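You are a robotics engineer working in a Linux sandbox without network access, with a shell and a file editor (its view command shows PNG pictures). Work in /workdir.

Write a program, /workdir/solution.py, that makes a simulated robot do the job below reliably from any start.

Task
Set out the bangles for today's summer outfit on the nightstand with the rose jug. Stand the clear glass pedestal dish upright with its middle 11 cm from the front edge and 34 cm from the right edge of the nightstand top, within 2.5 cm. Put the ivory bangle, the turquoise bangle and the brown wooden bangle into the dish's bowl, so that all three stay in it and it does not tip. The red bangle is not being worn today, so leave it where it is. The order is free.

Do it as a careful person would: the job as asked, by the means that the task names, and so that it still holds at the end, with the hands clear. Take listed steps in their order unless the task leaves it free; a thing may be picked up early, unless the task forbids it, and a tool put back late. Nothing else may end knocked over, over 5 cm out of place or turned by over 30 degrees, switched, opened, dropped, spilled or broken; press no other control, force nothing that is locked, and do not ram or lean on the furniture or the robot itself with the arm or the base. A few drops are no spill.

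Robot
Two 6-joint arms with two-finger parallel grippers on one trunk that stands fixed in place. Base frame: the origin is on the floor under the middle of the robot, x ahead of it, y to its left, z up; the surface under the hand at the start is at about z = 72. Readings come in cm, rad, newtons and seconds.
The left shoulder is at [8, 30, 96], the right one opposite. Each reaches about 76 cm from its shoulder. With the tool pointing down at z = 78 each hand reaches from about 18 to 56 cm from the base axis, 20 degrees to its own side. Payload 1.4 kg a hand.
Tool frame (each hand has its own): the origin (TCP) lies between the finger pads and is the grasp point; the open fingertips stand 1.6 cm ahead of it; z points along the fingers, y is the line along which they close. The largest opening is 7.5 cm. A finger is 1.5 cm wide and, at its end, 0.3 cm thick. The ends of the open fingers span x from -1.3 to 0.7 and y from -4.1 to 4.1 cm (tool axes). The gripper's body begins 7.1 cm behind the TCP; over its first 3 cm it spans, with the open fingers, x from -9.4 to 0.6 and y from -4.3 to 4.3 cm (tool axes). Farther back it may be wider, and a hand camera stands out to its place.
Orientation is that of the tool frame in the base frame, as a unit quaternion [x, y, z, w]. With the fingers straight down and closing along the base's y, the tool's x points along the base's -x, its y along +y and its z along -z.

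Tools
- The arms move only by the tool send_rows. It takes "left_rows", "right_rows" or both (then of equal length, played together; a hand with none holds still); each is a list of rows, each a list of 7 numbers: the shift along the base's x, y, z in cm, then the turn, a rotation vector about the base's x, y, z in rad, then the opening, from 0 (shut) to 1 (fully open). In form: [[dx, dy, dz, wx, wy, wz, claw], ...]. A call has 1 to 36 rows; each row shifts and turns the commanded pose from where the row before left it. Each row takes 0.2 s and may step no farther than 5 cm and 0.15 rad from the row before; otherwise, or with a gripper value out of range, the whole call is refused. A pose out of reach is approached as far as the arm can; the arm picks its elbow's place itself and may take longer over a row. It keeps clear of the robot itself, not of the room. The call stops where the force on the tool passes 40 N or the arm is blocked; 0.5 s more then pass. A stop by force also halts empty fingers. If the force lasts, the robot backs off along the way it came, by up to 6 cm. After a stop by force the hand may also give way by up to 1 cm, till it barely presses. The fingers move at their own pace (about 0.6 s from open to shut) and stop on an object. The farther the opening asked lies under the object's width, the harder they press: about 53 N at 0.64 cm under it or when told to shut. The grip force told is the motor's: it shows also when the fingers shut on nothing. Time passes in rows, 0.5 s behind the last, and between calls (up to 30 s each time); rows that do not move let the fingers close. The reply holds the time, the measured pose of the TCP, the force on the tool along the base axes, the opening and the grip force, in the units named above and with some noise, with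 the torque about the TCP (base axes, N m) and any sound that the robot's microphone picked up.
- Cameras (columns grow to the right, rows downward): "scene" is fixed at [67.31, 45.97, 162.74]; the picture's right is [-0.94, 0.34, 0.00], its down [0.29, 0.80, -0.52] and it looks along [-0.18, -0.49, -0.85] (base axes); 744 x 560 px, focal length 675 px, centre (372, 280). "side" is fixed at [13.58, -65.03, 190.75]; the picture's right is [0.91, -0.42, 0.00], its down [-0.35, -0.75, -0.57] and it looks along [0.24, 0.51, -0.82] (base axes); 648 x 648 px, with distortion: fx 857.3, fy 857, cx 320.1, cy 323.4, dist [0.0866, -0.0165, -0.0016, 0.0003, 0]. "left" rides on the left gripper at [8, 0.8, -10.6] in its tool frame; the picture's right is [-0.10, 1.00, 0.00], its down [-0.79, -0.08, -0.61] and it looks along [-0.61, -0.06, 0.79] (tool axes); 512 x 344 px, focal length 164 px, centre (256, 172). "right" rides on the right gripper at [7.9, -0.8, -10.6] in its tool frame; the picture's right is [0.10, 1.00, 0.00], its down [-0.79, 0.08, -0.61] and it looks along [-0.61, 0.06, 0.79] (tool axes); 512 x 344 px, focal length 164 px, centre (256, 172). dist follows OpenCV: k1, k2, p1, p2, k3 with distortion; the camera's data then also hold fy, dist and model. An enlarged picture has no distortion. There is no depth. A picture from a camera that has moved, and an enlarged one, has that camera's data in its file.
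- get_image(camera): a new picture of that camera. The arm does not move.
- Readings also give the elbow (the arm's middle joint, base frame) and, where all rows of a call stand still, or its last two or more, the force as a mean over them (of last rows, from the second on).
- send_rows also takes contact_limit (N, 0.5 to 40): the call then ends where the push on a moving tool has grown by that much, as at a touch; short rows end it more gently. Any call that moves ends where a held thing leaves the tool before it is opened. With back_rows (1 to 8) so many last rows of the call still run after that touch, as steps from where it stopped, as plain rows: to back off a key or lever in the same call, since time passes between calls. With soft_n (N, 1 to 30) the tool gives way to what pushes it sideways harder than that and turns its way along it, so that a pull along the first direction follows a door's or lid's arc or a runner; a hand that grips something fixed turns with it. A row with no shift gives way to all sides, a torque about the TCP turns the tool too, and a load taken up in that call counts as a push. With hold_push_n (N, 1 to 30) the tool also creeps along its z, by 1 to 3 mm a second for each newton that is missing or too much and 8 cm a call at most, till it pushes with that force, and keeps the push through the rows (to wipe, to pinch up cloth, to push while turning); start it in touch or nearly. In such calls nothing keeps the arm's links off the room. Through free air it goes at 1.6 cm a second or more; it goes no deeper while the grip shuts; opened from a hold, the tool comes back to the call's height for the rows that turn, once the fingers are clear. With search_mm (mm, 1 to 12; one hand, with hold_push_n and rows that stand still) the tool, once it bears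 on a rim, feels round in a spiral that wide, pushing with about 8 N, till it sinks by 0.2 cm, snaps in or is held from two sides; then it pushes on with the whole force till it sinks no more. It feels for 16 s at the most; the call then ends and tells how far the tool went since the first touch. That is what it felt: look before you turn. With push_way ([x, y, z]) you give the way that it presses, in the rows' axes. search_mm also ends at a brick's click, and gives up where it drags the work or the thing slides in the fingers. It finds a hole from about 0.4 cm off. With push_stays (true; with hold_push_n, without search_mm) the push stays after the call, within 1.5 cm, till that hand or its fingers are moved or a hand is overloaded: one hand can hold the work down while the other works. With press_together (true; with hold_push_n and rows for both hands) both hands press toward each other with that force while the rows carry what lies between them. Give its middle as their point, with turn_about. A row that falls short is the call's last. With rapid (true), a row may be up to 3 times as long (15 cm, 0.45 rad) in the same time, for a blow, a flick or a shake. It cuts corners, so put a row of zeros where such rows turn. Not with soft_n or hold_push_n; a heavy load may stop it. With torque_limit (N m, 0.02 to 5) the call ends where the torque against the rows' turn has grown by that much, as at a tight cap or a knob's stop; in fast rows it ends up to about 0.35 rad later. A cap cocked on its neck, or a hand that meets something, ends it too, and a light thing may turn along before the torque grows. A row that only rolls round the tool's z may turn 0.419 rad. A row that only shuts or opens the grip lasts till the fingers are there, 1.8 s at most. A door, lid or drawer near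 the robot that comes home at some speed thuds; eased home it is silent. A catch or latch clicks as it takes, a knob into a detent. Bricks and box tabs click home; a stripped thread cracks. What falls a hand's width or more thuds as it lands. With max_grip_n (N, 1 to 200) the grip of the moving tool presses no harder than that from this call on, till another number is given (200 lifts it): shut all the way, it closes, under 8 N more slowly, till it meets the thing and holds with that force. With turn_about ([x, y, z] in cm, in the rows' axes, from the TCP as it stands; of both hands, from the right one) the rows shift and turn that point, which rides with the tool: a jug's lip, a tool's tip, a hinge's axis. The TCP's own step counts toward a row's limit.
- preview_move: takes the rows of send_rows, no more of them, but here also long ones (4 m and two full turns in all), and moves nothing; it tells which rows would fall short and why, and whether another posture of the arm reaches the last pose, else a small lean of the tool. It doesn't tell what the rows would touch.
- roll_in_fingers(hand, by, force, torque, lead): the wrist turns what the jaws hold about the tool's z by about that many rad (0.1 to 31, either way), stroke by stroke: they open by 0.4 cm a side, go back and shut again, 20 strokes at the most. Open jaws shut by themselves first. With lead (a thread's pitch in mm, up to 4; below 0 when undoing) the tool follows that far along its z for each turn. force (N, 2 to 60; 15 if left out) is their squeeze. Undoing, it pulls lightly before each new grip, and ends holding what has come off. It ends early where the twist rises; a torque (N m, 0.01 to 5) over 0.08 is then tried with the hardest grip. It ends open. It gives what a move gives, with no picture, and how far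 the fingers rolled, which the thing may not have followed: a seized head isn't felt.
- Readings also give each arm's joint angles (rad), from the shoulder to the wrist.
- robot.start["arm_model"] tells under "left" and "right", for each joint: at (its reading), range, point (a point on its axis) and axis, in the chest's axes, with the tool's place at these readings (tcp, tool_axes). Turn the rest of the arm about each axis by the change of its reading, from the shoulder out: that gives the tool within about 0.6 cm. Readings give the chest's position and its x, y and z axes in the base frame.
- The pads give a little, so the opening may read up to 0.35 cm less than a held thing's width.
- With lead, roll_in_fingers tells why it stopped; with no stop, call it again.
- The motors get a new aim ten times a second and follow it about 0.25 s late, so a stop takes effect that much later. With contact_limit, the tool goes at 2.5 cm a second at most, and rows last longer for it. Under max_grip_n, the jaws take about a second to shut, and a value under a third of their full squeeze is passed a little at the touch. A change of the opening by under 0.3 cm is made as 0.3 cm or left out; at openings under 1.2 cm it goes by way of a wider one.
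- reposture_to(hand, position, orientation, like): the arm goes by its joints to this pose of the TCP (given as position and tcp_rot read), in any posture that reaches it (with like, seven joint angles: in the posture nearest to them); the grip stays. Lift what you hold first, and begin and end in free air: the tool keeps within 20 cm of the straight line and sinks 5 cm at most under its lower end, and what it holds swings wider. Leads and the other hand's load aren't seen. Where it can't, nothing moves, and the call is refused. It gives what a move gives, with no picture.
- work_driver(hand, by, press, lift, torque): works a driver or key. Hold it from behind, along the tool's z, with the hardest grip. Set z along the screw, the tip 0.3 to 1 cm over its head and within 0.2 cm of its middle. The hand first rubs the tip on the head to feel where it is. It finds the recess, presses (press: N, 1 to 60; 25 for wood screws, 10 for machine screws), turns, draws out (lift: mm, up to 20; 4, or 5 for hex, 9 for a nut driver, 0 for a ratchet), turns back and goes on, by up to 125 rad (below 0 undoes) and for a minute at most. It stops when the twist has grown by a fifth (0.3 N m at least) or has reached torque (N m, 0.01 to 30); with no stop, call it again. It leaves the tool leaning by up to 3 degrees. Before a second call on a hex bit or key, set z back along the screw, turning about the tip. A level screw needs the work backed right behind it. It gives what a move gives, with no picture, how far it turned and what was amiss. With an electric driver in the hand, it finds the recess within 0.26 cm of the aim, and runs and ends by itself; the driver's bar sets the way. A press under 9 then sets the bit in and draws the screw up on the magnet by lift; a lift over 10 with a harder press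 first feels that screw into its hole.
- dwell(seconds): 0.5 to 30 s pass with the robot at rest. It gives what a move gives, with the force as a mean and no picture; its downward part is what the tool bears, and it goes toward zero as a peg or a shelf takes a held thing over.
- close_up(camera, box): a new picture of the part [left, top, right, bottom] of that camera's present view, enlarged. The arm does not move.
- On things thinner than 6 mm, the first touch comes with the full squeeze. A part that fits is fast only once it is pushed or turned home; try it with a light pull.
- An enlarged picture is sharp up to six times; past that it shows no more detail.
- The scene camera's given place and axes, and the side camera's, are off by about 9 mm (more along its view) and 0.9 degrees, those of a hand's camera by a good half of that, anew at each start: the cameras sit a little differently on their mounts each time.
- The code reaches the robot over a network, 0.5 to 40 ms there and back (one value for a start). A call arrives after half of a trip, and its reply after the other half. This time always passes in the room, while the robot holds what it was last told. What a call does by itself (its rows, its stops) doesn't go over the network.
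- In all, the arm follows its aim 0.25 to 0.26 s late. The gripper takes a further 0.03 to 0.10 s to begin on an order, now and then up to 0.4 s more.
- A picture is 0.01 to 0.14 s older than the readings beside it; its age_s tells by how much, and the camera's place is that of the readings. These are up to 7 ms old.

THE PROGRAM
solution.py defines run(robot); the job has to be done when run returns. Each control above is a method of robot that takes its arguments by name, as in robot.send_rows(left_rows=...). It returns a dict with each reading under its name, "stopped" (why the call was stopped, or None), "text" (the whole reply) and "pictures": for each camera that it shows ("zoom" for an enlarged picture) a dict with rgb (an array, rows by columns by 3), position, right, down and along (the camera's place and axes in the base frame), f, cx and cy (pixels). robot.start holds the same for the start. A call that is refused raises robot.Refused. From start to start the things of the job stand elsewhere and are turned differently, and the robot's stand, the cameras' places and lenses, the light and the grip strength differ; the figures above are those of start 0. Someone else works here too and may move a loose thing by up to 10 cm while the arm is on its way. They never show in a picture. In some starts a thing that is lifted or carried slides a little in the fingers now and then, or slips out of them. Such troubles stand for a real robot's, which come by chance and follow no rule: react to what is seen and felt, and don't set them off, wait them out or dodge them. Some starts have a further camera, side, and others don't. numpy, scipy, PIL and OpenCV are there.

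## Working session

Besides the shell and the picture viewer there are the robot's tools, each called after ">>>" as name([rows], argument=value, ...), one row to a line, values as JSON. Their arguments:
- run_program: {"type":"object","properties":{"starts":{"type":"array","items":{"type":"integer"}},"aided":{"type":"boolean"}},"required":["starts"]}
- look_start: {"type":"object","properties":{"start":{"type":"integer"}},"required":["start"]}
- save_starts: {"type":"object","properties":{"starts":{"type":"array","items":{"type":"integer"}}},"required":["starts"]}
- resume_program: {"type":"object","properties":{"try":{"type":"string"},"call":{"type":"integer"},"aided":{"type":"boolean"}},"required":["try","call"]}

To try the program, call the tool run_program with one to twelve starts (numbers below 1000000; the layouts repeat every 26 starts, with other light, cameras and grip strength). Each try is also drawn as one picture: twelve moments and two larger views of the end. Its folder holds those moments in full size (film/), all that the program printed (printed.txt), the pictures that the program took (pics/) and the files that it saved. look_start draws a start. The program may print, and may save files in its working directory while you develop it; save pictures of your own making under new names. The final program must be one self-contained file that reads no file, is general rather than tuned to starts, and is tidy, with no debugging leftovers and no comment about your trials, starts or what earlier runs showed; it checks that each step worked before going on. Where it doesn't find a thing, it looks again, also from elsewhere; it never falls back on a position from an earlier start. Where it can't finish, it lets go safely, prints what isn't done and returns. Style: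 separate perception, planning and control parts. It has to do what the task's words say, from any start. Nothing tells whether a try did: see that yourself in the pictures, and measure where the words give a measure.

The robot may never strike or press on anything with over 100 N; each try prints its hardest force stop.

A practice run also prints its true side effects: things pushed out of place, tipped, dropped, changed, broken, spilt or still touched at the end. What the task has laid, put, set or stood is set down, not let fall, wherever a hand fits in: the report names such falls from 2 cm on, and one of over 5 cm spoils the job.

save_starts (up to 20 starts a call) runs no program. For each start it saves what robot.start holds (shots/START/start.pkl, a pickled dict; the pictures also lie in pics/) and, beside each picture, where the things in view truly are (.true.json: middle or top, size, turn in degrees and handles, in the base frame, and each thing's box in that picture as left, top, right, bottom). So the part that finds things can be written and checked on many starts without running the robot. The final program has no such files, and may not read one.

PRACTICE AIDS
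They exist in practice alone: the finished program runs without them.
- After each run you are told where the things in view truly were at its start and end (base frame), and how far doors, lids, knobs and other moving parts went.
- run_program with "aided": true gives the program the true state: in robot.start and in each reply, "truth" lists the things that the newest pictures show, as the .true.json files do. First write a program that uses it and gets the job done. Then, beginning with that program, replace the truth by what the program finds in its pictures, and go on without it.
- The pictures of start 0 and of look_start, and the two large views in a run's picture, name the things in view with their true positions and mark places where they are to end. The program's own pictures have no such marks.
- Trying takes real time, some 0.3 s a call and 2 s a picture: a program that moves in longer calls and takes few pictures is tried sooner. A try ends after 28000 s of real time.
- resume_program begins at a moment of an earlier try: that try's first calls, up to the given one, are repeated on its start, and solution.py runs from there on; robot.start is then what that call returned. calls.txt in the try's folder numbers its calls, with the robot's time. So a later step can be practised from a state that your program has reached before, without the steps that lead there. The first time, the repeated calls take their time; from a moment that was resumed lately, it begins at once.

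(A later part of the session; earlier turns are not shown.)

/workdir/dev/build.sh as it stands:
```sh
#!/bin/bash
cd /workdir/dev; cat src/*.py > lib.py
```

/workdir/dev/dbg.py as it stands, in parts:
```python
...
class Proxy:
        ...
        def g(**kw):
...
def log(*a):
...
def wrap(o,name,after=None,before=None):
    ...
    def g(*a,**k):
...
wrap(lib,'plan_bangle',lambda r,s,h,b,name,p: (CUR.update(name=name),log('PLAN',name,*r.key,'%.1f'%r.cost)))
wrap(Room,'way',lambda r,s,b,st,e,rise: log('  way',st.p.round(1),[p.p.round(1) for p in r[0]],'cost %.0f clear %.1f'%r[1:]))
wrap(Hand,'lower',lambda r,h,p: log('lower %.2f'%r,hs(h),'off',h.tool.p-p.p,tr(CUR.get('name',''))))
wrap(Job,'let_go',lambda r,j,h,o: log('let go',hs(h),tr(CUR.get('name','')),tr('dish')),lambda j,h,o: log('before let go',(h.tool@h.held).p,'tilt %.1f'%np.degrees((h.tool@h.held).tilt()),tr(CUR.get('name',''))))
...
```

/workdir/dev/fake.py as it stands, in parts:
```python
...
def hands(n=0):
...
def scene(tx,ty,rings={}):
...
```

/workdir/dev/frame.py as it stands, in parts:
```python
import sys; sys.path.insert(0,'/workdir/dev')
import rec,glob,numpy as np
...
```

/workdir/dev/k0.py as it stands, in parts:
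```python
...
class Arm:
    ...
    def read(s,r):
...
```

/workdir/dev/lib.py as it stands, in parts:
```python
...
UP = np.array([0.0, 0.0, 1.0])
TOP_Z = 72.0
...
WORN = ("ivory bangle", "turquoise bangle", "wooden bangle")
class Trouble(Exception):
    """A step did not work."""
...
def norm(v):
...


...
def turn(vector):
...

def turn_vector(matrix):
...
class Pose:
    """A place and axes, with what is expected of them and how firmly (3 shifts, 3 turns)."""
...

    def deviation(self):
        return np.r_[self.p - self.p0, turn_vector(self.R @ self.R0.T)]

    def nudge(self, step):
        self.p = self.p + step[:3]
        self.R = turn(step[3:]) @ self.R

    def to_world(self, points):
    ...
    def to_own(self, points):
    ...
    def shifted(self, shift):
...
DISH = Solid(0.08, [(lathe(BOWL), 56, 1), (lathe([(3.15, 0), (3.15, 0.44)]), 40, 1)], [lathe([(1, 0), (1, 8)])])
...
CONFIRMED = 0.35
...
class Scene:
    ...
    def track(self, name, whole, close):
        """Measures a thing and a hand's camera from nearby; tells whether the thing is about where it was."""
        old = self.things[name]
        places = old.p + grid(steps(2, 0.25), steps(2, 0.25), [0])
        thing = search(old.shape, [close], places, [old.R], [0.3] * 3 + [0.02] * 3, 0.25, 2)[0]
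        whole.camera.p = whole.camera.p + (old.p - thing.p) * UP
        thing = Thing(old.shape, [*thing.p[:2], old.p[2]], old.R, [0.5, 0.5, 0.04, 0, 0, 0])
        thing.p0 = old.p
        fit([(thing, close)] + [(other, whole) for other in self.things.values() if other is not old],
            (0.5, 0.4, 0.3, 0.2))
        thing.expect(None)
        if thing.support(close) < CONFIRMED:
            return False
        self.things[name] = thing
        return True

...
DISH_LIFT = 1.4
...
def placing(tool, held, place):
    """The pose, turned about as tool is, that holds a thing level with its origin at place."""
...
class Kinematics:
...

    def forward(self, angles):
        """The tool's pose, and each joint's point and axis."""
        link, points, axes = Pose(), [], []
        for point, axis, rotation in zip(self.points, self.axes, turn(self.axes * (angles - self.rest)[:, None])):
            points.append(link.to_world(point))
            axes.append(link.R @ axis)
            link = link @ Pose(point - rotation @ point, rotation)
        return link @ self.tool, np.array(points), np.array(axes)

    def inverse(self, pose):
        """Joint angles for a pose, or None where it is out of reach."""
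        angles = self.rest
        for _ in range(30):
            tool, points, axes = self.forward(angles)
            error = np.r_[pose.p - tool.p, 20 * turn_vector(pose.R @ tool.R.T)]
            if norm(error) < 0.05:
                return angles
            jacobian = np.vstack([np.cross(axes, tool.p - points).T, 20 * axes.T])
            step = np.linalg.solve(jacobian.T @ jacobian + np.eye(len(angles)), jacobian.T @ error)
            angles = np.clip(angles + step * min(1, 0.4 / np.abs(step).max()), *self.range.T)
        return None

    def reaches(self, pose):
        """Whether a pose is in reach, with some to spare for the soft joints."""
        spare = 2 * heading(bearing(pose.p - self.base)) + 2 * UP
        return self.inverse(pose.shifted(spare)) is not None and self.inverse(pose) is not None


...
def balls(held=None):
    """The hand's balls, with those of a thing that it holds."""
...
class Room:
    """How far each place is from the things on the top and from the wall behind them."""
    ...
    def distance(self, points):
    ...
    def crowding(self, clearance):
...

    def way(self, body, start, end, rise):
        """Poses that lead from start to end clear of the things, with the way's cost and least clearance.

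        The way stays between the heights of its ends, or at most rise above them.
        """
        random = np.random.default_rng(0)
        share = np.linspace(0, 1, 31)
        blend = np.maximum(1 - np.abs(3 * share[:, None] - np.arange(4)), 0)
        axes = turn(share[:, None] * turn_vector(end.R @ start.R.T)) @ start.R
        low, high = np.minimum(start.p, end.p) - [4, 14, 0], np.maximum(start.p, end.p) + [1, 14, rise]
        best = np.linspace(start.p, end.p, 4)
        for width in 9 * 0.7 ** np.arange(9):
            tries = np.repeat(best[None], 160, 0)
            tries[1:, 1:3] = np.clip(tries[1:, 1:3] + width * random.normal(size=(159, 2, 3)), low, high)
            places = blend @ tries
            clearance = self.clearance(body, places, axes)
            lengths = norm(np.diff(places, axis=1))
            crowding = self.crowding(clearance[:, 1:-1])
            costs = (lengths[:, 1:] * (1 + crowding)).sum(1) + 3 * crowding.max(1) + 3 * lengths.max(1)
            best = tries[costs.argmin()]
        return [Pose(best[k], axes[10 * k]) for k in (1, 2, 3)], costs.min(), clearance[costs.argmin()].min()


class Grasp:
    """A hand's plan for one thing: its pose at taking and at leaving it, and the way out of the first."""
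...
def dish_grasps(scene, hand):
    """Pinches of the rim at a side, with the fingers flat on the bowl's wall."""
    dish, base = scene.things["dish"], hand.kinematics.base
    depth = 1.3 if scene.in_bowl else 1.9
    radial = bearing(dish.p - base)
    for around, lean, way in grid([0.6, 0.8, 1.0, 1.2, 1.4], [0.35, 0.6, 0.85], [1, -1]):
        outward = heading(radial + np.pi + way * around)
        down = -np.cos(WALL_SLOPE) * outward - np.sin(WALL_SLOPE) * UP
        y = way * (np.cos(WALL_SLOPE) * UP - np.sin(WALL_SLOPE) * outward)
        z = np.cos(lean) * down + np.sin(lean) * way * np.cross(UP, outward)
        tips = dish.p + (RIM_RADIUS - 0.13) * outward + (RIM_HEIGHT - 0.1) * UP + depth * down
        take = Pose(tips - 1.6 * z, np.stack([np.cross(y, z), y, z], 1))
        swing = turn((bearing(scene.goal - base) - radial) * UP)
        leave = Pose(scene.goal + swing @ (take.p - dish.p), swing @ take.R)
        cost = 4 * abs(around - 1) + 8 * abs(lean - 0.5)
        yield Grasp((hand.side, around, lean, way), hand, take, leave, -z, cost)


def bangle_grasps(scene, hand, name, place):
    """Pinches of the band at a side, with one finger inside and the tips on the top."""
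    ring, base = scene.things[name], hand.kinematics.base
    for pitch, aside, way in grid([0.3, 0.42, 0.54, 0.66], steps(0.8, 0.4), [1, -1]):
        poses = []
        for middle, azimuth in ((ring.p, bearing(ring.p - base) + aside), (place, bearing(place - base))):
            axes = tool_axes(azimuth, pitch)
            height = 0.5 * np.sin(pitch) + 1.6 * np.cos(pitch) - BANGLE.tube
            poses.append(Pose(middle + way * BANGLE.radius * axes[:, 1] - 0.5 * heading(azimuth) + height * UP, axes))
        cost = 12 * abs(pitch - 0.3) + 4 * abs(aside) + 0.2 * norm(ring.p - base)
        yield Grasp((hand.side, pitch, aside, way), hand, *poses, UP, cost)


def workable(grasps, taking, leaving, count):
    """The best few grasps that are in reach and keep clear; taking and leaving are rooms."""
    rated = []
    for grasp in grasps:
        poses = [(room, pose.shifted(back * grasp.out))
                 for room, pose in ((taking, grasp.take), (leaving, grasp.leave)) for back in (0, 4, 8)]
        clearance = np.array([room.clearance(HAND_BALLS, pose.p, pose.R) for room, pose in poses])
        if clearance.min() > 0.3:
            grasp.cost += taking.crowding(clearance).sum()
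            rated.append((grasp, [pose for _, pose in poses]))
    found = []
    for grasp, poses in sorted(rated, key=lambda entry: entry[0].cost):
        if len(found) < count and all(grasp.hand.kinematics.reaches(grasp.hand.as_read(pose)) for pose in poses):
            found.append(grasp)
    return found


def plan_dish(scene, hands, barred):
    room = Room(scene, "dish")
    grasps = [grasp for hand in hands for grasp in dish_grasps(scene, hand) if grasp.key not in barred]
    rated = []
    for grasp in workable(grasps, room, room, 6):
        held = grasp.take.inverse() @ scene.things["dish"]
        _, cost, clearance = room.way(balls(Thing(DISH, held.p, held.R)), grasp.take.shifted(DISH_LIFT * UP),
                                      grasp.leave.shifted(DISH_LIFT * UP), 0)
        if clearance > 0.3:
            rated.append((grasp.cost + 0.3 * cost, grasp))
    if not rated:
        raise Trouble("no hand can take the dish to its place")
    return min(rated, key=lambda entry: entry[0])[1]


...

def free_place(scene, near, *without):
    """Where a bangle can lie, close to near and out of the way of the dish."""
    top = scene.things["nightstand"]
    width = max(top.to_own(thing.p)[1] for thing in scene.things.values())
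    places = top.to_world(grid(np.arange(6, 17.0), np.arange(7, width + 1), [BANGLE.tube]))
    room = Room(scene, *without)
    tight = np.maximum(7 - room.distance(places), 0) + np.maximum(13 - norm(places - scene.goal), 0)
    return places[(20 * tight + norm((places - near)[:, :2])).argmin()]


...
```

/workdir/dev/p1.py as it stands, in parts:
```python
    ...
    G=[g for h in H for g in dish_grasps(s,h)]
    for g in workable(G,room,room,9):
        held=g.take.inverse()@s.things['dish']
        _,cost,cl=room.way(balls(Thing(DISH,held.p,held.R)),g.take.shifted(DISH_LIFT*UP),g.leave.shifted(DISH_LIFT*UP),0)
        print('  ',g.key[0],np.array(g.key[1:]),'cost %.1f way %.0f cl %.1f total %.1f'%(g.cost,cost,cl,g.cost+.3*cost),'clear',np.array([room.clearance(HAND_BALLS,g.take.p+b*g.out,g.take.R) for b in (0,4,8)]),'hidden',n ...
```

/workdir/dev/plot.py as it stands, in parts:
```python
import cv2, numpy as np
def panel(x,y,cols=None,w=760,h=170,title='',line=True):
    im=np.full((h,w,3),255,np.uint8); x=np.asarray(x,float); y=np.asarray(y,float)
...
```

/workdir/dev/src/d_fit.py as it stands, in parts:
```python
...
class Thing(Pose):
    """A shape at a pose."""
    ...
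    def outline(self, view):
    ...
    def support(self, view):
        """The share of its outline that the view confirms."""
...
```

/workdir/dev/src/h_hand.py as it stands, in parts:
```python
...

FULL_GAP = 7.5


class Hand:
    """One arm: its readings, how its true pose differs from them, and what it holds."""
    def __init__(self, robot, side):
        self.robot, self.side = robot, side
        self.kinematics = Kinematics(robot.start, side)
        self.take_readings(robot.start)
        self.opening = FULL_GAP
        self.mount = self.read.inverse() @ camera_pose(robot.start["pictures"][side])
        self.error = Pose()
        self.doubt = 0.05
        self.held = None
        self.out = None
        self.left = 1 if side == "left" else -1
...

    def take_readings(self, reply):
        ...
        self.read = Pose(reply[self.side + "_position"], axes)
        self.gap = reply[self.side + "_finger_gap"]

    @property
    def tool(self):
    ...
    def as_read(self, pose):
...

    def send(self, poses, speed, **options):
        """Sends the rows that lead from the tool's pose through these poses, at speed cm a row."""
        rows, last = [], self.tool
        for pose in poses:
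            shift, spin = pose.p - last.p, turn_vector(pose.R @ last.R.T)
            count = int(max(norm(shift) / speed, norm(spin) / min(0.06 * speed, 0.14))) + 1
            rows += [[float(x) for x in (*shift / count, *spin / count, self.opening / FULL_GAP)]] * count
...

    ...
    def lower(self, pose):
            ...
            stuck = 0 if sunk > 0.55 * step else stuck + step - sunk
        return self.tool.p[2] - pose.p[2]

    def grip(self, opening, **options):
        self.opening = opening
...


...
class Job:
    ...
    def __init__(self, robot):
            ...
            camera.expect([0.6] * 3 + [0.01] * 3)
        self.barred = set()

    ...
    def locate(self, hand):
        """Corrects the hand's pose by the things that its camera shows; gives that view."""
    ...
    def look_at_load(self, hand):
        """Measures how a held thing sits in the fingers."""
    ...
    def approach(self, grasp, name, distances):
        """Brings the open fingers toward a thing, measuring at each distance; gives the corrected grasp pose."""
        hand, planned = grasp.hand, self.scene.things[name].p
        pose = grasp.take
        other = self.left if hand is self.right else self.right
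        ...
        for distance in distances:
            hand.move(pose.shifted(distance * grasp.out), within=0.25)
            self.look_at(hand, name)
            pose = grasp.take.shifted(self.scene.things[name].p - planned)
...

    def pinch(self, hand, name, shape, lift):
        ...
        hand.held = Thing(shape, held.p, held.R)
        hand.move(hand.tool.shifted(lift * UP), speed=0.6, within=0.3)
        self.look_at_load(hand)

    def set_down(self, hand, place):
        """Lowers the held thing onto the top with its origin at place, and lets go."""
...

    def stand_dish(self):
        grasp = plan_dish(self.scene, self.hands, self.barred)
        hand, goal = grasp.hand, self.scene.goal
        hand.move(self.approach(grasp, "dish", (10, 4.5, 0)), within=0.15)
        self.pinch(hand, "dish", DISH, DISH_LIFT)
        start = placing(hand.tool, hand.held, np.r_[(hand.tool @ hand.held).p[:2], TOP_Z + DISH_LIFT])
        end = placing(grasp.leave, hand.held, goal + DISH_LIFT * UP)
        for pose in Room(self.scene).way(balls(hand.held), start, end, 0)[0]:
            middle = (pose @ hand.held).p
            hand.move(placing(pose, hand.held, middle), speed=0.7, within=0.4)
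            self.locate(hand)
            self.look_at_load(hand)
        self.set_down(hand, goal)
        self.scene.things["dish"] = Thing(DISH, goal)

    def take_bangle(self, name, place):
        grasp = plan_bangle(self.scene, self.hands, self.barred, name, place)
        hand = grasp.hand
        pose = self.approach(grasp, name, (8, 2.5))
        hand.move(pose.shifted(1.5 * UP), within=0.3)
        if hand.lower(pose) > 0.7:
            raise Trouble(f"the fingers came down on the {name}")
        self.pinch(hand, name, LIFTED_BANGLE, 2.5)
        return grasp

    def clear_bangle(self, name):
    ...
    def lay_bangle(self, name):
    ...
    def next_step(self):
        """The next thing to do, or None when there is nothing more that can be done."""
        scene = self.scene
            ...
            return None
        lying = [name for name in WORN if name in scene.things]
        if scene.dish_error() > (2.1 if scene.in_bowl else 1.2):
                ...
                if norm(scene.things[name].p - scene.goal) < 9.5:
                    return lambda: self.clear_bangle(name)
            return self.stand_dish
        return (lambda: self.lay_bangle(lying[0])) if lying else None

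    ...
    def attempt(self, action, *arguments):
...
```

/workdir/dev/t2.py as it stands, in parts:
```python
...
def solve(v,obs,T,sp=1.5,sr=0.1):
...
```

```bash
cd /workdir/dev; cp -r src src_v3; python - <<'E'
def sub(path,*pairs):
    s=open(path).read()
    for a,b in pairs:
        assert s.count(a)==1,(path,a,s.count(a))
        s=s.replace(a,b)
    open(path,'w').write(s)
open('/workdir/dev/ed.py','w').write('''def sub(path,*pairs):
    path='/workdir/dev/src/'+path+'.py' if '/' not in path else path
    s=open(path).read()
    for a,b in pairs:
        assert s.count(a)==1,(path,a,s.count(a))
        s=s.replace(a,b)
    open(path,'w').write(s)
def between(path,a,b,new):
    path='/workdir/dev/src/'+path+'.py' if '/' not in path else path
    s=open(path).read(); assert s.count(a)==1,(a,s.count(a)); i=s.index(a); j=s.index(b,i+1) if b else len(s)
    open(path,'w').write(s[:i]+new+s[j:])
''')
E
python - <<'E'
import sys; sys.path.insert(0,'/workdir/dev')
from ed import *
sub('a_head',('import cv2\n','from collections import Counter\n\nimport cv2\n'),
('''    def nudge(self, step):''','''    def step_to(self, other):
        return np.r_[other.p - self.p, turn_vector(other.R @ self.R.T)]

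    def nudge(self, step):'''),
('''    def deviation(self):
        return np.r_[self.p - self.p0, turn_vector(self.R @ self.R0.T)]
''','''    def deviation(self):
        return Pose(self.p0, self.R0).step_to(self)
'''))
between('f_kin','    def forward(self, angles):','    def reaches(self','''    def forward(self, angles):
        """The tool's pose, and how it shifts and turns with each joint."""
        link, points, axes = Pose(), [], []
        for point, axis, rotation in zip(self.points, self.axes, turn(self.axes * (angles - self.rest)[:, None])):
            points.append(link.to_world(point))
            axes.append(link.R @ axis)
            link = link @ Pose(point - rotation @ point, rotation)
        tool = link @ self.tool
        return tool, np.hstack([np.cross(axes, tool.p - points), axes]).T

    def inverse(self, pose):
        """Joint angles for a pose, or None where it is out of reach."""
        angles, weights = self.rest, np.repeat([1, 20], 3)
        for _ in range(30):
            tool, jacobian = self.forward(angles)
            error, jacobian = weights * tool.step_to(pose), weights[:, None] * jacobian
            if norm(error) < 0.05:
                return angles
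            step = np.linalg.solve(jacobian.T @ jacobian + np.eye(len(angles)), jacobian.T @ error)
            angles = np.clip(angles + step * min(1, 0.4 / np.abs(step).max()), *self.range.T)
        return None

''')
sub('f_kin',('''    def way(self, body''','''    def hidden(self, thing, eye):
        """The share of a thing's outline that other things hide from eye."""
        points = thing.to_world(thing.shape.outline(thing.to_own(eye))[0])
        return np.mean(self.distance(np.linspace(eye[None], points, 40)).min(0) < 0.4)

    def way(self, body'''),
('''        return [Pose(best[k], axes[10 * k]) for k in (1, 2, 3)], costs.min(), clearance[costs.argmin()].min()''',
'''        return list(map(Pose, blend @ best, axes))[5::5], costs.min(), clearance[costs.argmin()].min()'''),
('Grasp((hand.side, around, lean, way)','Grasp(("dish", hand.side, around, lean, way)'),
('Grasp((hand.side, pitch, aside, way)','Grasp((name, hand.side, pitch, aside, way)'),
('''def workable(grasps, taking, leaving, count):
    """The best few grasps that are in reach and keep clear; taking and leaving are rooms."""''','''def workable(grasps, failures, taking, leaving, count):
    """The best few grasps that are in reach and keep clear; taking and leaving are rooms."""'''),
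('grasp.cost += taking.crowding(clearance).sum()','grasp.cost += taking.crowding(clearance).sum() + 3 * failures[grasp.key] ** 2'))
between('f_kin','def plan_dish','def free_place','''def plan_dish(scene, hands, failures):
    room, dish = Room(scene, "dish"), scene.things["dish"]
    grasps = [grasp for hand in hands for grasp in dish_grasps(scene, hand)]
    rated = []
    for grasp in workable(grasps, failures, room, room, 6):
        held = grasp.take.inverse() @ dish
        _, cost, clearance = room.way(balls(Thing(DISH, held.p, held.R)), grasp.take.shifted(DISH_LIFT * UP),
                                      grasp.leave.shifted(DISH_LIFT * UP), 0)
        if clearance > 0.3:
            hidden = room.hidden(dish, (grasp.take.shifted(4 * grasp.out) @ grasp.hand.mount).p)
            rated.append((grasp.cost + 0.3 * cost + 30 * hidden, grasp))
    if not rated:
        raise Trouble("no hand can take the dish to its place")
    return min(rated, key=lambda entry: entry[0])[1]


def plan_bangle(scene, hands, failures, name, place):
    grasps = [grasp for hand in hands for grasp in bangle_grasps(scene, hand, name, place)]
    found = workable(grasps, failures, Room(scene, name), Room(scene, name, "dish"), 1)
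    if not found:
        raise Trouble(f"no hand can take the {name}")
    return found[0]


''')
sub('h_hand',('FULL_GAP = 7.5\n','''FULL_GAP = 7.5
FRICTION = np.array([3.7, 9, 8.5, 7, 5, 4.5]) / 1000  # how far each moving joint trails its command
STIFFNESS = 3.0  # the least force with which the tool presses, in N for each cm that it is held back
'''),
('''        self.doubt = 0.05
''','''        self.doubt = 0.05
        self.trail = np.zeros(6)
'''),
('''        self.gap = reply[self.side + "_finger_gap"]
''','''        self.gap = reply[self.side + "_finger_gap"]
        self.force = norm(reply[self.side + "_wrist_force"])
'''))
between('h_hand','    def send(self, poses','    def grip(self','''    def take_up(self, step, pose):
        """The extra step that overcomes the friction of the joints that reverse on the way to pose."""
        angles = self.kinematics.inverse(self.as_read(pose))
        if angles is None:
            return np.zeros(6)
        jacobian = self.kinematics.forward(angles)[1]
        change, before = np.linalg.lstsq(jacobian, step, rcond=None)[0], self.trail
        self.trail = np.where(np.abs(change) > 0.0015, FRICTION * np.sign(change), before)
        return jacobian @ (self.trail - before)

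    def send(self, poses, speed, **options):
        """Sends rows through these poses at speed cm a row; gives the step by which the tool falls short."""
        rows = []
        for last, pose in zip([self.tool, *poses], poses):
            step = last.step_to(pose)
            count = int(max(norm(step[:3]) / speed, norm(step[3:]) / min(0.06 * speed, 0.1))) + 1
            extra = self.take_up(step, pose)
            rows += [step / count + extra] + [step / count] * (count - 1)
        rows = [[*map(float, row), self.opening / FULL_GAP] for row in rows]
        for first in range(0, len(rows), 36):
            reply = self.robot.send_rows(**{self.side + "_rows": rows[first:first + 36]}, **options)
            self.take_readings(reply)
            if reply["stopped"]:
                raise Trouble(reply["stopped"])
        return self.tool.step_to(poses[-1])

    def ease(self, strain):
        """Takes back a step that the tool has not followed, so that it stops pressing."""
        pose = self.tool
        pose.nudge(-strain * min(1, self.force / STIFFNESS / max(norm(strain[:3]), 0.01)))
        self.send([pose], 1.0)

    def move(self, *poses, speed=1.0, within=1.0, give=2.0):
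        """Goes through the poses, and on till it is within so much of the last.

        Where the soft joints give by more than give, something holds the hand back.
        """
        strain = np.zeros(6)
        for tries in range(5):
            short = self.send(poses[-1:] if tries else poses, speed)
            strain += short
            if norm(strain[:3]) > give:
                self.ease(strain)
                raise Trouble(f"something holds the {self.side} hand back")
            if norm(short[:3]) < within:
                return

    def lower(self, pose):
        """Steps down till the tool no longer follows; gives how far above pose it then is."""
        step, stuck = 0.25, 0
        for _ in range(30):
            height = self.tool.p[2] - pose.p[2]
            if height < -1.2 or stuck > (0.4 if height < 0.9 else 1.2):
                break
            aside = 0.5 * (pose.p - self.tool.p) * [1, 1, 0] * (height > 0.5)
            short = -self.send([self.tool.shifted(aside - step * UP)], 1.0)[2]
            stuck = 0 if short < 0.4 * step else stuck + short
        if height > 0.9:
            self.ease(-stuck * np.r_[UP, 0, 0, 0])
            raise Trouble(f"the {self.side} hand came down on something")

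''')
sub('h_hand',('self.barred = set()','self.grasp = None\n        self.failures = Counter()'),
('''            hand.move(pose.shifted(distance * grasp.out), within=0.25)
''','''            hand.move(pose.shifted(distance * grasp.out), within=0.25, give=1.0)
'''),
('''        hand, planned = grasp.hand, self.scene.things[name].p
''','''        self.grasp = grasp
        hand, planned = grasp.hand, self.scene.things[name].p
'''),
('hand.move(hand.tool.shifted(lift * UP), speed=0.6, within=0.3)','hand.move(hand.tool.shifted(lift * UP), speed=0.6, within=0.25, give=2.5)'),
('''        pose = self.approach(grasp, name, (8, 2.5))
        hand.move(pose.shifted(1.5 * UP), within=0.3)
        if hand.lower(pose) > 0.7:
            raise Trouble(f"the fingers came down on the {name}")
''','''        hand.lower(self.approach(grasp, name, (8, 4, 1.6)))
'''),
('plan_bangle(self.scene, self.hands, self.barred, name, place)','plan_bangle(self.scene, self.hands, self.failures, name, place)'))
between('h_hand','    def stand_dish(self','    def take_bangle','''    def stand_dish(self):
        grasp = plan_dish(self.scene, self.hands, self.failures)
        hand, goal = grasp.hand, self.scene.goal
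        hand.move(self.approach(grasp, "dish", (10, 6, 4.5, 3, 1.5, 0)), within=0.15, give=1.0)
        self.pinch(hand, "dish", DISH, DISH_LIFT)
        start = placing(hand.tool, hand.held, np.r_[(hand.tool @ hand.held).p[:2], TOP_Z + DISH_LIFT])
        end = placing(grasp.leave, hand.held, goal + DISH_LIFT * UP)
        poses = Room(self.scene).way(balls(hand.held), start, end, 0)[0]
        for pose, foot in [(pose, (pose @ hand.held).p) for pose in poses]:
            hand.move(placing(pose, hand.held, foot), speed=0.7, within=0.4)
            self.locate(hand)
            self.look_at_load(hand)
        self.set_down(hand, goal)
        self.scene.things["dish"] = Thing(DISH, goal)

''')
sub('/workdir/dev/dbg.py',("wrap(Hand,'lower',lambda r,h,p: log('lower %.2f'%r,","wrap(Hand,'send',lambda r,h,poses,speed,**k: (M.write(f'    short {r[:3]} {np.degrees(r[3:]).round(1)}\\n'),M.flush()))\nwrap(Hand,'lower',lambda r,h,p: log('lower',"),
("[p.p.round(1) for p in r[0]]","*[p.p.round(1) for p in r[0][1::2]]"))
E
sed -n '/def work/,$p' src/h_hand.py
```

```text
    def work(self):
        self.survey(self.first_views())
        for _ in range(16):
            step = self.next_step()
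            if step is None:
                break
            self.attempt(step)
            for hand in sorted(self.hands, key=lambda hand: hand.opening):
                any(self.attempt(self.withdraw, hand) for _ in range(3))
            self.survey()


def run(robot):
    job = Job(robot)
    job.attempt(job.work)
    print("Not done: " + "; ".join(job.not_done()) if job.not_done() else "Done.")
```

```bash
cd /workdir/dev; sed -i 's/failures/tries/g' src/f_kin.py src/h_hand.py; python - <<'E'
from ed import *
sub('h_hand',('self.grasp = None\n        self.tries = Counter()','self.tries = Counter()'),
('        self.grasp = grasp\n','        self.tries[grasp.key] += 1\n'),
('min(0.06 * speed, 0.1)','min(0.06 * speed, 0.14)'),
('rows += [step / count + extra] + [step / count] * (count - 1)','rows += [extra] * int(extra.any()) + [step / count] * count'),
('''        for tries in range(5):
            short = self.send(poses[-1:] if tries else poses, speed)
''','''        for _ in range(5):
            short = self.send(poses, speed)
'''),
('''            if norm(short[:3]) < within:
                return
''','''            if norm(short[:3]) < within:
                return
            poses = poses[-1:]
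'''),
('''        if height > 0.9:
            self.ease(-stuck * np.r_[UP, 0, 0, 0])
            raise Trouble(f"the {self.side} hand came down on something")
''','''        return self.tool.p[2] - pose.p[2]
'''),
('''        hand.lower(self.approach(grasp, name, (8, 4, 1.6)))
''','''        if hand.lower(self.approach(grasp, name, (8, 4, 1.6))) > 0.7:
            raise Trouble(f"the fingers came down on the {name}")
'''),
('''    def stand_dish(self):''','''    def stand_dish(self, name):'''),
('self.approach(grasp, "dish", (10','self.approach(grasp, name, (10'),('self.pinch(hand, "dish", DISH','self.pinch(hand, name, DISH'),('self.scene.things["dish"] = Thing(DISH, goal)','self.scene.things[name] = Thing(DISH, goal)'),
('''        """The next thing to do, or None when there is nothing more that can be done."""''','''        """The next step and the thing that it moves, or None when nothing more can be done."""'''),
('lying = [name for name in WORN if name in scene.things]','lying = sorted((name for name in WORN if name in scene.things), key=self.tries.__getitem__)'),
('return lambda: self.clear_bangle(name)','return self.clear_bangle, name'),
('return self.stand_dish\n','return self.stand_dish, "dish"\n'),
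('return (lambda: self.lay_bangle(lying[0])) if lying else None','return (self.lay_bangle, lying[0]) if lying else None'),
('''            self.attempt(step)
''','''            self.tries[step[1]] += 1
            self.attempt(*step)
'''))
sub('e_survey',('if thing.support(close) < CONFIRMED:\n            return False','if thing.support(close) < 0.8 * CONFIRMED:\n            return False'))
sub('/workdir/dev/dbg.py',("log('lower',","log('lower %.2f'%r,"))
E
./build.sh; python -c "import lib, dbg"; sed -i 's/workable(G,room/workable(G,Counter(),room/; s/g.key\[0\],np.array(g.key\[1:\])/g.key[1],np.array(g.key[2:])/' p1.py; python - <<'E'
from fake import *
import time
H=hands()
for tx in (40,45,50):
  for ty in (-5.5,-.5,4.5):
    t=time.time(); g=plan_dish(scene(tx,ty),H,Counter()); print(tx,ty,*g.key,round(time.time()-t,1))
E
cat > /workdir/solution.py <<'E'
import sys; sys.path.insert(0,'/workdir/dev')
from dbg import run
E
```

```text
40 -5.5 dish right 0.8 0.85 1.0 1.0
40 -0.5 dish right 0.8 0.85 1.0 0.9
40 4.5 dish right 0.6 0.85 1.0 0.9
45 -5.5 dish right 0.6 0.6 1.0 0.9
45 -0.5 dish right 0.8 0.85 1.0 1.0
45 4.5 dish right 0.6 0.85 1.0 1.0
50 -5.5 dish right 0.6 0.6 1.0 1.0
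50 -0.5 dish right 0.8 0.85 1.0 0.7
50 4.5 dish right 0.8 0.85 1.0 0.6
```

>>> run_program(starts=[15,19,6,23,9,11], aided=true)

```text
start 15: the program ran to its end; ended at 334 s after 333 calls; force stops 0; side effects: none; picture: runs/015_start15/film.png
truly, at the start (base frame, cm): glass pedestal dish middle [63.0, -11.5, 78.4], turned -90.0 degrees; right nightstand top top [40.0, -5.5, 72.0], turned -90.0 degrees; ivory bangle middle [34.1, -23.1, 72.5], turned -92.0 degrees; glass compote top [63.0, -11.5, 80.9], turned -90.0 degrees; turquoise bangle middle [35.5, 9.4, 72.5], turned 90.0 degrees; wooden bangle middle [38.2, 23.2, 72.5], turned 56.0 degrees; red bangle middle [37.0, -33.0, 72.6], turned -90.0 degrees; dried petal ball middle [59.5, -30.5, 84.8], turned -90.0 degrees; rose jug middle [60.1, -32.1, 79.0], turned -70.0 degrees; lace doily middle [55.5, -30.5, 72.0], its own corners [[50.0, -20.2, 72.1], [45.2, -36.0, 72.1], [65.8, -36.0, 72.1], [65.9, -25.0, 72.1]], 100% lying open; right bedside lamp middle [57.8, 15.9, 89.4], turned -90.0 degrees; right lamp switch middle [64.2, 11.4, 77.1], turned to 12.0 degrees (shut -12.0, open 12.0); white octagonal photo frame middle [56.6, -1.6, 81.5], turned -93.0 degrees; right felt-lined drawer middle [48.3, -5.5, 64.1], slid to 0.0 (shut 0.0, open 27.0)
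truly, at the end (base frame, cm): glass pedestal dish middle [42.7, -7.9, 78.4], turned -53.0 degrees; right nightstand top top [40.0, -5.5, 72.0], turned -90.0 degrees; ivory bangle middle [42.6, -8.0, 83.1], turned -92.0 degrees; glass compote top [42.7, -7.9, 80.9], turned -53.0 degrees; turquoise bangle middle [42.7, -7.8, 84.1], turned 80.0 degrees; wooden bangle middle [42.5, -7.8, 85.1], turned 24.0 degrees; red bangle middle [37.0, -33.0, 72.6], turned -90.0 degrees; dried petal ball middle [59.5, -30.5, 84.8], turned -90.0 degrees; right bedside lamp middle [57.8, 15.9, 89.4], turned -90.0 degrees; rose jug middle [60.1, -32.1, 79.0], turned -70.0 degrees; white octagonal photo frame middle [56.6, -1.6, 81.5], turned -93.0 degrees; lace doily middle [55.5, -30.5, 72.0], its own corners [[50.0, -20.2, 72.1], [45.2, -36.0, 72.1], [65.8, -36.0, 72.1], [65.9, -25.0, 72.1]], 100% lying open; right lamp switch middle [64.2, 11.4, 77.1], turned to 12.0 degrees (shut -12.0, open 12.0); right felt-lined drawer middle [48.3, -5.5, 64.1], slid to 0.0 (shut 0.0, open 27.0)
truly, parts that move: right lamp switch turns from -12 (shut) to 12 (open) degrees: 12 at the start, 12 to 12 on the way, 12 at the end; right felt-lined drawer slides from 0 (shut) to 270 (open) mm: 0 at the start, 0 to 0 on the way, 0 at the end; right pull-out tray slides from 0 (shut) to 260 (open) mm: 0 at the start, 0 to 0 on the way, 0 at the end; upper right bedside drawer slides from 0 (shut) to 300 (open) mm: 0 at the start, 0 to 0 on the way, 0 at the end
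Trouble: something holds the right hand back
Done.

start 19: the program ran to its end; ended at 220 s after 255 calls; force stops 0; side effects: none; picture: runs/015_start19/film.png
truly, at the start (base frame, cm): glass pedestal dish middle [68.0, -6.5, 78.4], turned -90.0 degrees; right nightstand top top [45.0, -0.5, 72.0], turned -90.0 degrees; ivory bangle middle [41.1, -15.3, 72.5], turned 112.0 degrees; glass compote top [68.0, -6.5, 80.9], turned -90.0 degrees; turquoise bangle middle [42.1, 7.4, 72.5], turned -93.0 degrees; wooden bangle middle [44.7, 17.3, 72.5], turned -93.0 degrees; red bangle middle [42.0, -28.0, 72.6], turned -90.0 degrees; dried petal ball middle [64.5, -25.5, 84.8], turned -90.0 degrees; right bedside lamp middle [62.8, 20.9, 89.4], turned -90.0 degrees; lace doily middle [60.5, -25.5, 72.0], its own corners [[55.0, -15.2, 72.1], [50.2, -31.0, 72.1], [70.8, -31.0, 72.1], [70.9, -20.0, 72.1]], 100% lying open; rose jug middle [65.1, -27.1, 79.0], turned -70.0 degrees; white octagonal photo frame middle [61.6, 3.4, 81.5], turned -93.0 degrees; right lamp switch middle [69.2, 16.4, 77.1], turned to 12.0 degrees (shut -12.0, open 12.0); right felt-lined drawer middle [53.3, -0.5, 64.1], slid to 0.0 (shut 0.0, open 27.0)
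truly, at the end (base frame, cm): glass pedestal dish middle [64.8, -7.2, 78.4], turned -78.0 degrees; right nightstand top top [45.0, -0.5, 72.0], turned -90.0 degrees; ivory bangle middle [41.1, -15.3, 72.5], turned 112.0 degrees; glass compote top [64.8, -7.2, 80.9], turned -78.0 degrees; turquoise bangle middle [42.1, 7.4, 72.5], turned -93.0 degrees; wooden bangle middle [44.7, 17.3, 72.5], turned -93.0 degrees; red bangle middle [42.0, -28.0, 72.6], turned -90.0 degrees; dried petal ball middle [64.5, -25.5, 84.8], turned -90.0 degrees; right bedside lamp middle [62.8, 20.9, 89.4], turned -90.0 degrees; rose jug middle [65.1, -27.1, 79.0], turned -70.0 degrees; white octagonal photo frame middle [61.3, 3.2, 81.5], turned -98.0 degrees; lace doily middle [60.5, -25.5, 72.0], its own corners [[55.0, -15.2, 72.1], [50.2, -31.0, 72.1], [70.8, -31.0, 72.1], [70.9, -20.0, 72.1]], 100% lying open; right lamp switch middle [69.2, 16.4, 77.1], turned to 12.0 degrees (shut -12.0, open 12.0)
truly, parts that move: right lamp switch turns from -12 (shut) to 12 (open) degrees: 12 at the start, 12 to 12 on the way, 12 at the end; right felt-lined drawer slides from 0 (shut) to 270 (open) mm: 0 at the start, 0 to 0 on the way, 0 at the end; right pull-out tray slides from 0 (shut) to 260 (open) mm: 0 at the start, 0 to 0 on the way, 0 at the end
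Trouble: something holds the right hand back
Trouble: something holds the right hand back
Trouble: something holds the right hand back
Trouble: no hand can take the dish to its place
Trouble: no hand can take the dish to its place
Trouble: no hand can take the dish to its place
Trouble: no hand can take the dish to its place
Trouble: no hand can take the dish to its place
Trouble: no hand can take the dish to its place
Trouble: no hand can take the dish to its place
Trouble: no hand can take the dish to its place
Trouble: no hand can take the dish to its place
Trouble: no hand can take the dish to its place
Trouble: no hand can take the dish to its place
Trouble: no hand can take the dish to its place
Trouble: no hand can take the dish to its place
Trouble: no hand can take the dish to its place
Not done: the ivory bangle is not in the bowl; the turquoise bangle is not in the bowl; the wooden bangle is not in the bowl; the dish stands 18.4 cm from its place

start 6: the program ran to its end; ended at 334 s after 363 calls; force stops 0; side effects: none; picture: runs/015_start6/film.png
truly, at the start (base frame, cm): glass pedestal dish middle [68.0, -11.5, 78.4], turned -90.0 degrees; right nightstand top top [45.0, -5.5, 72.0], turned -90.0 degrees; ivory bangle middle [43.0, -22.0, 72.5], turned -90.0 degrees; turquoise bangle middle [42.5, 6.1, 72.5], turned -6.0 degrees; wooden bangle middle [43.2, 16.8, 72.5], turned -174.0 degrees; red bangle middle [42.0, -33.0, 72.6], turned -90.0 degrees; dried petal ball middle [64.5, -30.5, 84.8], turned -90.0 degrees; lace doily middle [60.5, -30.5, 72.0], its own corners [[55.0, -20.2, 72.1], [50.2, -36.0, 72.1], [70.8, -36.0, 72.1], [70.9, -25.0, 72.1]], 100% lying open; rose jug middle [65.1, -32.1, 79.0], turned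 -70.0 degrees; right bedside lamp middle [62.8, 15.9, 89.4], turned -90.0 degrees; white octagonal photo frame middle [61.6, -1.6, 81.5], turned -93.0 degrees; right felt-lined drawer middle [53.3, -5.5, 64.1], slid to 0.0 (shut 0.0, open 27.0); right pull-out tray middle [57.8, -5.5, 58.3], slid to 0.0 (shut 0.0, open 26.0)
truly, at the end (base frame, cm): glass pedestal dish middle [64.1, -12.3, 78.4], turned -70.0 degrees; right nightstand top top [45.0, -5.5, 72.0], turned -90.0 degrees; ivory bangle middle [43.0, -22.0, 72.5], turned -90.0 degrees; glass compote top [64.1, -12.3, 80.9], turned -70.0 degrees; turquoise bangle middle [42.5, 6.1, 72.5], turned -6.0 degrees; wooden bangle middle [43.2, 16.8, 72.5], turned -174.0 degrees; red bangle middle [42.0, -33.0, 72.6], turned -90.0 degrees; right bedside lamp middle [62.8, 15.9, 89.4], turned -90.0 degrees; dried petal ball middle [64.5, -30.5, 84.8], turned -90.0 degrees; white octagonal photo frame middle [61.5, -1.7, 81.5], turned -96.0 degrees; rose jug middle [65.1, -32.1, 79.0], turned -70.0 degrees; lace doily middle [60.5, -30.5, 72.0], its own corners [[55.0, -20.2, 72.1], [50.2, -36.0, 72.1], [70.8, -36.0, 72.1], [70.9, -25.0, 72.1]], 100% lying open; right felt-lined drawer middle [53.3, -5.5, 64.1], slid to 0.0 (shut 0.0, open 27.0)
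truly, parts that move: right felt-lined drawer slides from 0 (shut) to 270 (open) mm: 0 at the start, 0 to 0 on the way, 0 at the end; right pull-out tray slides from 0 (shut) to 260 (open) mm: 0 at the start, 0 to 0 on the way, 0 at the end
Trouble: something holds the right hand back
Trouble: something holds the right hand back
Trouble: something holds the right hand back
Trouble: something holds the right hand back
Trouble: no hand can take the dish to its place
Trouble: no hand can take the dish to its place
Trouble: no hand can take the dish to its place
Trouble: no hand can take the dish to its place
Trouble: no hand can take the dish to its place
Trouble: no hand can take the dish to its place
Trouble: no hand can take the dish to its place
Trouble: no hand can take the dish to its place
Trouble: no hand can take the dish to its place
Trouble: no hand can take the dish to its place
Trouble: no hand can take the dish to its place
Trouble: no hand can take the dish to its place
Not done: the ivory bangle is not in the bowl; the turquoise bangle is not in the bowl; the wooden bangle is not in the bowl; the dish stands 17.5 cm from its place

start 23: the program ran to its end; ended at 438 s after 442 calls; force stops 0; side effects: none; picture: runs/015_start23/film.png
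truly, at the start (base frame, cm): glass pedestal dish middle [68.0, -6.5, 78.4], turned -90.0 degrees; right nightstand top top [45.0, -0.5, 72.0], turned -90.0 degrees; ivory bangle middle [40.4, -15.0, 72.5], turned -7.0 degrees; glass compote top [68.0, -6.5, 80.9], turned -90.0 degrees; turquoise bangle middle [42.6, 8.9, 72.5], turned 75.0 degrees; wooden bangle middle [45.8, 25.1, 72.5], turned 117.0 degrees; red bangle middle [42.0, -28.0, 72.6], turned -90.0 degrees; dried petal ball middle [64.5, -25.5, 84.8], turned -90.0 degrees; right bedside lamp middle [62.8, 20.9, 89.4], turned -90.0 degrees; lace doily middle [60.5, -25.5, 72.0], its own corners [[55.0, -15.2, 72.1], [50.2, -31.0, 72.1], [70.8, -31.0, 72.1], [70.9, -20.0, 72.1]], 100% lying open; rose jug middle [65.1, -27.1, 79.0], turned -70.0 degrees; white octagonal photo frame middle [61.6, 3.4, 81.5], turned -93.0 degrees; right lamp switch middle [69.2, 16.4, 77.1], turned to 12.0 degrees (shut -12.0, open 12.0)
truly, at the end (base frame, cm): glass pedestal dish middle [47.5, -3.0, 78.4], turned -63.0 degrees; right nightstand top top [45.0, -0.5, 72.0], turned -90.0 degrees; ivory bangle middle [47.5, -2.5, 83.1], turned 1.0 degrees; glass compote top [47.5, -3.0, 80.9], turned -63.0 degrees; turquoise bangle middle [47.4, -3.2, 85.0], turned 70.0 degrees; wooden bangle middle [47.4, -3.1, 84.0], turned 89.0 degrees; red bangle middle [42.0, -28.0, 72.6], turned -90.0 degrees; dried petal ball middle [64.5, -25.5, 84.8], turned -90.0 degrees; right bedside lamp middle [62.8, 20.9, 89.4], turned -90.0 degrees; white octagonal photo frame middle [61.4, 3.3, 81.5], turned -96.0 degrees; rose jug middle [65.1, -27.1, 79.0], turned -70.0 degrees; lace doily middle [60.5, -25.5, 72.0], its own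 corners [[55.0, -15.2, 72.1], [50.2, -31.0, 72.1], [70.8, -31.0, 72.1], [70.9, -20.0, 72.1]], 100% lying open; right lamp switch middle [69.2, 16.4, 77.1], turned to 12.0 degrees (shut -12.0, open 12.0)
truly, parts that move: right lamp switch turns from -12 (shut) to 12 (open) degrees: 12 at the start, 12 to 12 on the way, 12 at the end; right felt-lined drawer slides from 0 (shut) to 270 (open) mm: 0 at the start, 0 to 0 on the way, 0 at the end; right pull-out tray slides from 0 (shut) to 260 (open) mm: 0 at the start, 0 to 0 on the way, 0 at the end; upper right bedside drawer slides from 0 (shut) to 300 (open) mm: 0 at the start, 0 to 0 on the way, 0 at the end
Trouble: something holds the right hand back
Trouble: something holds the right hand back
Trouble: something holds the right hand back
Done.

start 9: the program ran to its end; ended at 287 s after 288 calls; force stops 0; side effects: none; picture: runs/015_start9/film.png
truly, at the start (base frame, cm): glass pedestal dish middle [68.0, -6.5, 78.4], turned -90.0 degrees; right nightstand top top [45.0, -0.5, 72.0], turned -90.0 degrees; ivory bangle middle [43.0, -17.0, 72.5], turned -90.0 degrees; glass compote top [68.0, -6.5, 80.9], turned -90.0 degrees; turquoise bangle middle [47.9, 7.5, 72.5], turned -92.0 degrees; wooden bangle middle [42.6, 30.9, 72.5], turned -106.0 degrees; red bangle middle [42.0, -28.0, 72.6], turned -90.0 degrees; dried petal ball middle [64.5, -25.5, 84.8], turned -90.0 degrees; right bedside lamp middle [62.8, 20.9, 89.4], turned -90.0 degrees; lace doily middle [60.5, -25.5, 72.0], its own corners [[55.0, -15.2, 72.1], [50.2, -31.0, 72.1], [70.8, -31.0, 72.1], [70.9, -20.0, 72.1]], 100% lying open; rose jug middle [65.1, -27.1, 79.0], turned -70.0 degrees; white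 octagonal photo frame middle [61.6, 3.4, 81.5], turned -93.0 degrees; right lamp switch middle [69.2, 16.4, 77.1], turned to 12.0 degrees (shut -12.0, open 12.0); right felt-lined drawer middle [53.3, -0.5, 64.1], slid to 0.0 (shut 0.0, open 27.0)
truly, at the end (base frame, cm): glass pedestal dish middle [47.7, -3.1, 78.4], turned -76.0 degrees; right nightstand top top [45.0, -0.5, 72.0], turned -90.0 degrees; ivory bangle middle [47.4, -2.9, 83.1], turned -102.0 degrees; glass compote top [47.7, -3.1, 80.9], turned -76.0 degrees; turquoise bangle middle [47.6, -3.0, 84.0], turned -119.0 degrees; wooden bangle middle [47.6, -3.0, 85.1], turned -139.0 degrees; red bangle middle [42.0, -28.0, 72.6], turned -90.0 degrees; dried petal ball middle [64.5, -25.5, 84.8], turned -90.0 degrees; right bedside lamp middle [62.8, 20.9, 89.4], turned -90.0 degrees; rose jug middle [65.1, -27.1, 79.0], turned -70.0 degrees; white octagonal photo frame middle [61.6, 3.4, 81.5], turned -93.0 degrees; lace doily middle [60.5, -25.5, 72.0], its own corners [[55.0, -15.2, 72.1], [50.2, -31.0, 72.1], [70.8, -31.0, 72.1], [70.9, -20.0, 72.1]], 100% lying open; right lamp switch middle [69.2, 16.4, 77.1], turned to 12.0 degrees (shut -12.0, open 12.0)
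truly, parts that move: right lamp switch turns from -12 (shut) to 12 (open) degrees: 12 at the start, 12 to 12 on the way, 12 at the end; right felt-lined drawer slides from 0 (shut) to 270 (open) mm: 0 at the start, 0 to 0 on the way, 0 at the end; right pull-out tray slides from 0 (shut) to 260 (open) mm: 0 at the start, 0 to 0 on the way, 0 at the end; upper right bedside drawer slides from 0 (shut) to 300 (open) mm: 0 at the start, 0 to 0 on the way, 0 at the end
Done.

start 11: the program ran to its end; ended at 435 s after 456 calls; force stops 0; side effects: none; picture: runs/015_start11/film.png
truly, at the start (base frame, cm): glass pedestal dish middle [68.0, -6.5, 78.4], turned -90.0 degrees; right nightstand top top [45.0, -0.5, 72.0], turned -90.0 degrees; ivory bangle middle [39.2, -17.6, 72.5], turned 93.0 degrees; glass compote top [68.0, -6.5, 80.9], turned -90.0 degrees; turquoise bangle middle [41.9, 8.0, 72.5], turned -179.0 degrees; wooden bangle middle [40.0, 20.1, 72.5], turned -177.0 degrees; red bangle middle [42.0, -28.0, 72.6], turned -90.0 degrees; dried petal ball middle [64.5, -25.5, 84.8], turned -90.0 degrees; right bedside lamp middle [62.8, 20.9, 89.4], turned -90.0 degrees; lace doily middle [60.5, -25.5, 72.0], its own corners [[55.0, -15.2, 72.1], [50.2, -31.0, 72.1], [70.8, -31.0, 72.1], [70.9, -20.0, 72.1]], 100% lying open; rose jug middle [65.1, -27.1, 79.0], turned -70.0 degrees; white octagonal photo frame middle [61.6, 3.4, 81.5], turned -93.0 degrees; right felt-lined drawer middle [53.3, -0.5, 64.1], slid to 0.0 (shut 0.0, open 27.0)
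truly, at the end (base frame, cm): glass pedestal dish middle [47.5, -6.4, 78.4], turned -61.0 degrees; right nightstand top top [45.0, -0.5, 72.0], turned -90.0 degrees; ivory bangle middle [47.8, -6.6, 83.1], turned 81.0 degrees; glass compote top [47.5, -6.4, 80.9], turned -61.0 degrees; turquoise bangle middle [47.1, -6.2, 84.1], turned 159.0 degrees; wooden bangle middle [47.5, -6.4, 85.2], turned 158.0 degrees; red bangle middle [42.0, -28.0, 72.6], turned -90.0 degrees; dried petal ball middle [64.5, -25.5, 84.8], turned -90.0 degrees; right bedside lamp middle [62.8, 20.9, 89.4], turned -90.0 degrees; white octagonal photo frame middle [61.4, 3.2, 81.5], turned -96.0 degrees; rose jug middle [65.1, -27.1, 79.0], turned -70.0 degrees; lace doily middle [60.5, -25.5, 72.0], its own corners [[55.0, -15.2, 72.1], [50.2, -31.0, 72.1], [70.8, -31.0, 72.1], [70.9, -20.0, 72.1]], 100% lying open; right lamp switch middle [69.2, 16.4, 77.1], turned to 12.0 degrees (shut -12.0, open 12.0)
truly, parts that move: right felt-lined drawer slides from 0 (shut) to 270 (open) mm: 0 at the start, 0 to 0 on the way, 0 at the end; right pull-out tray slides from 0 (shut) to 260 (open) mm: 0 at the start, 0 to 0 on the way, 0 at the end; right lamp switch turns from -12 (shut) to 12 (open) degrees: 12 at the start, 12 to 12 on the way, 12 at the end; upper right bedside drawer slides from 0 (shut) to 300 (open) mm: 0 at the start, 0 to 0 on the way, 0 at the end
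Trouble: something holds the right hand back
Trouble: something holds the right hand back
Trouble: something holds the right hand back
Trouble: something holds the right hand back
Done.
```

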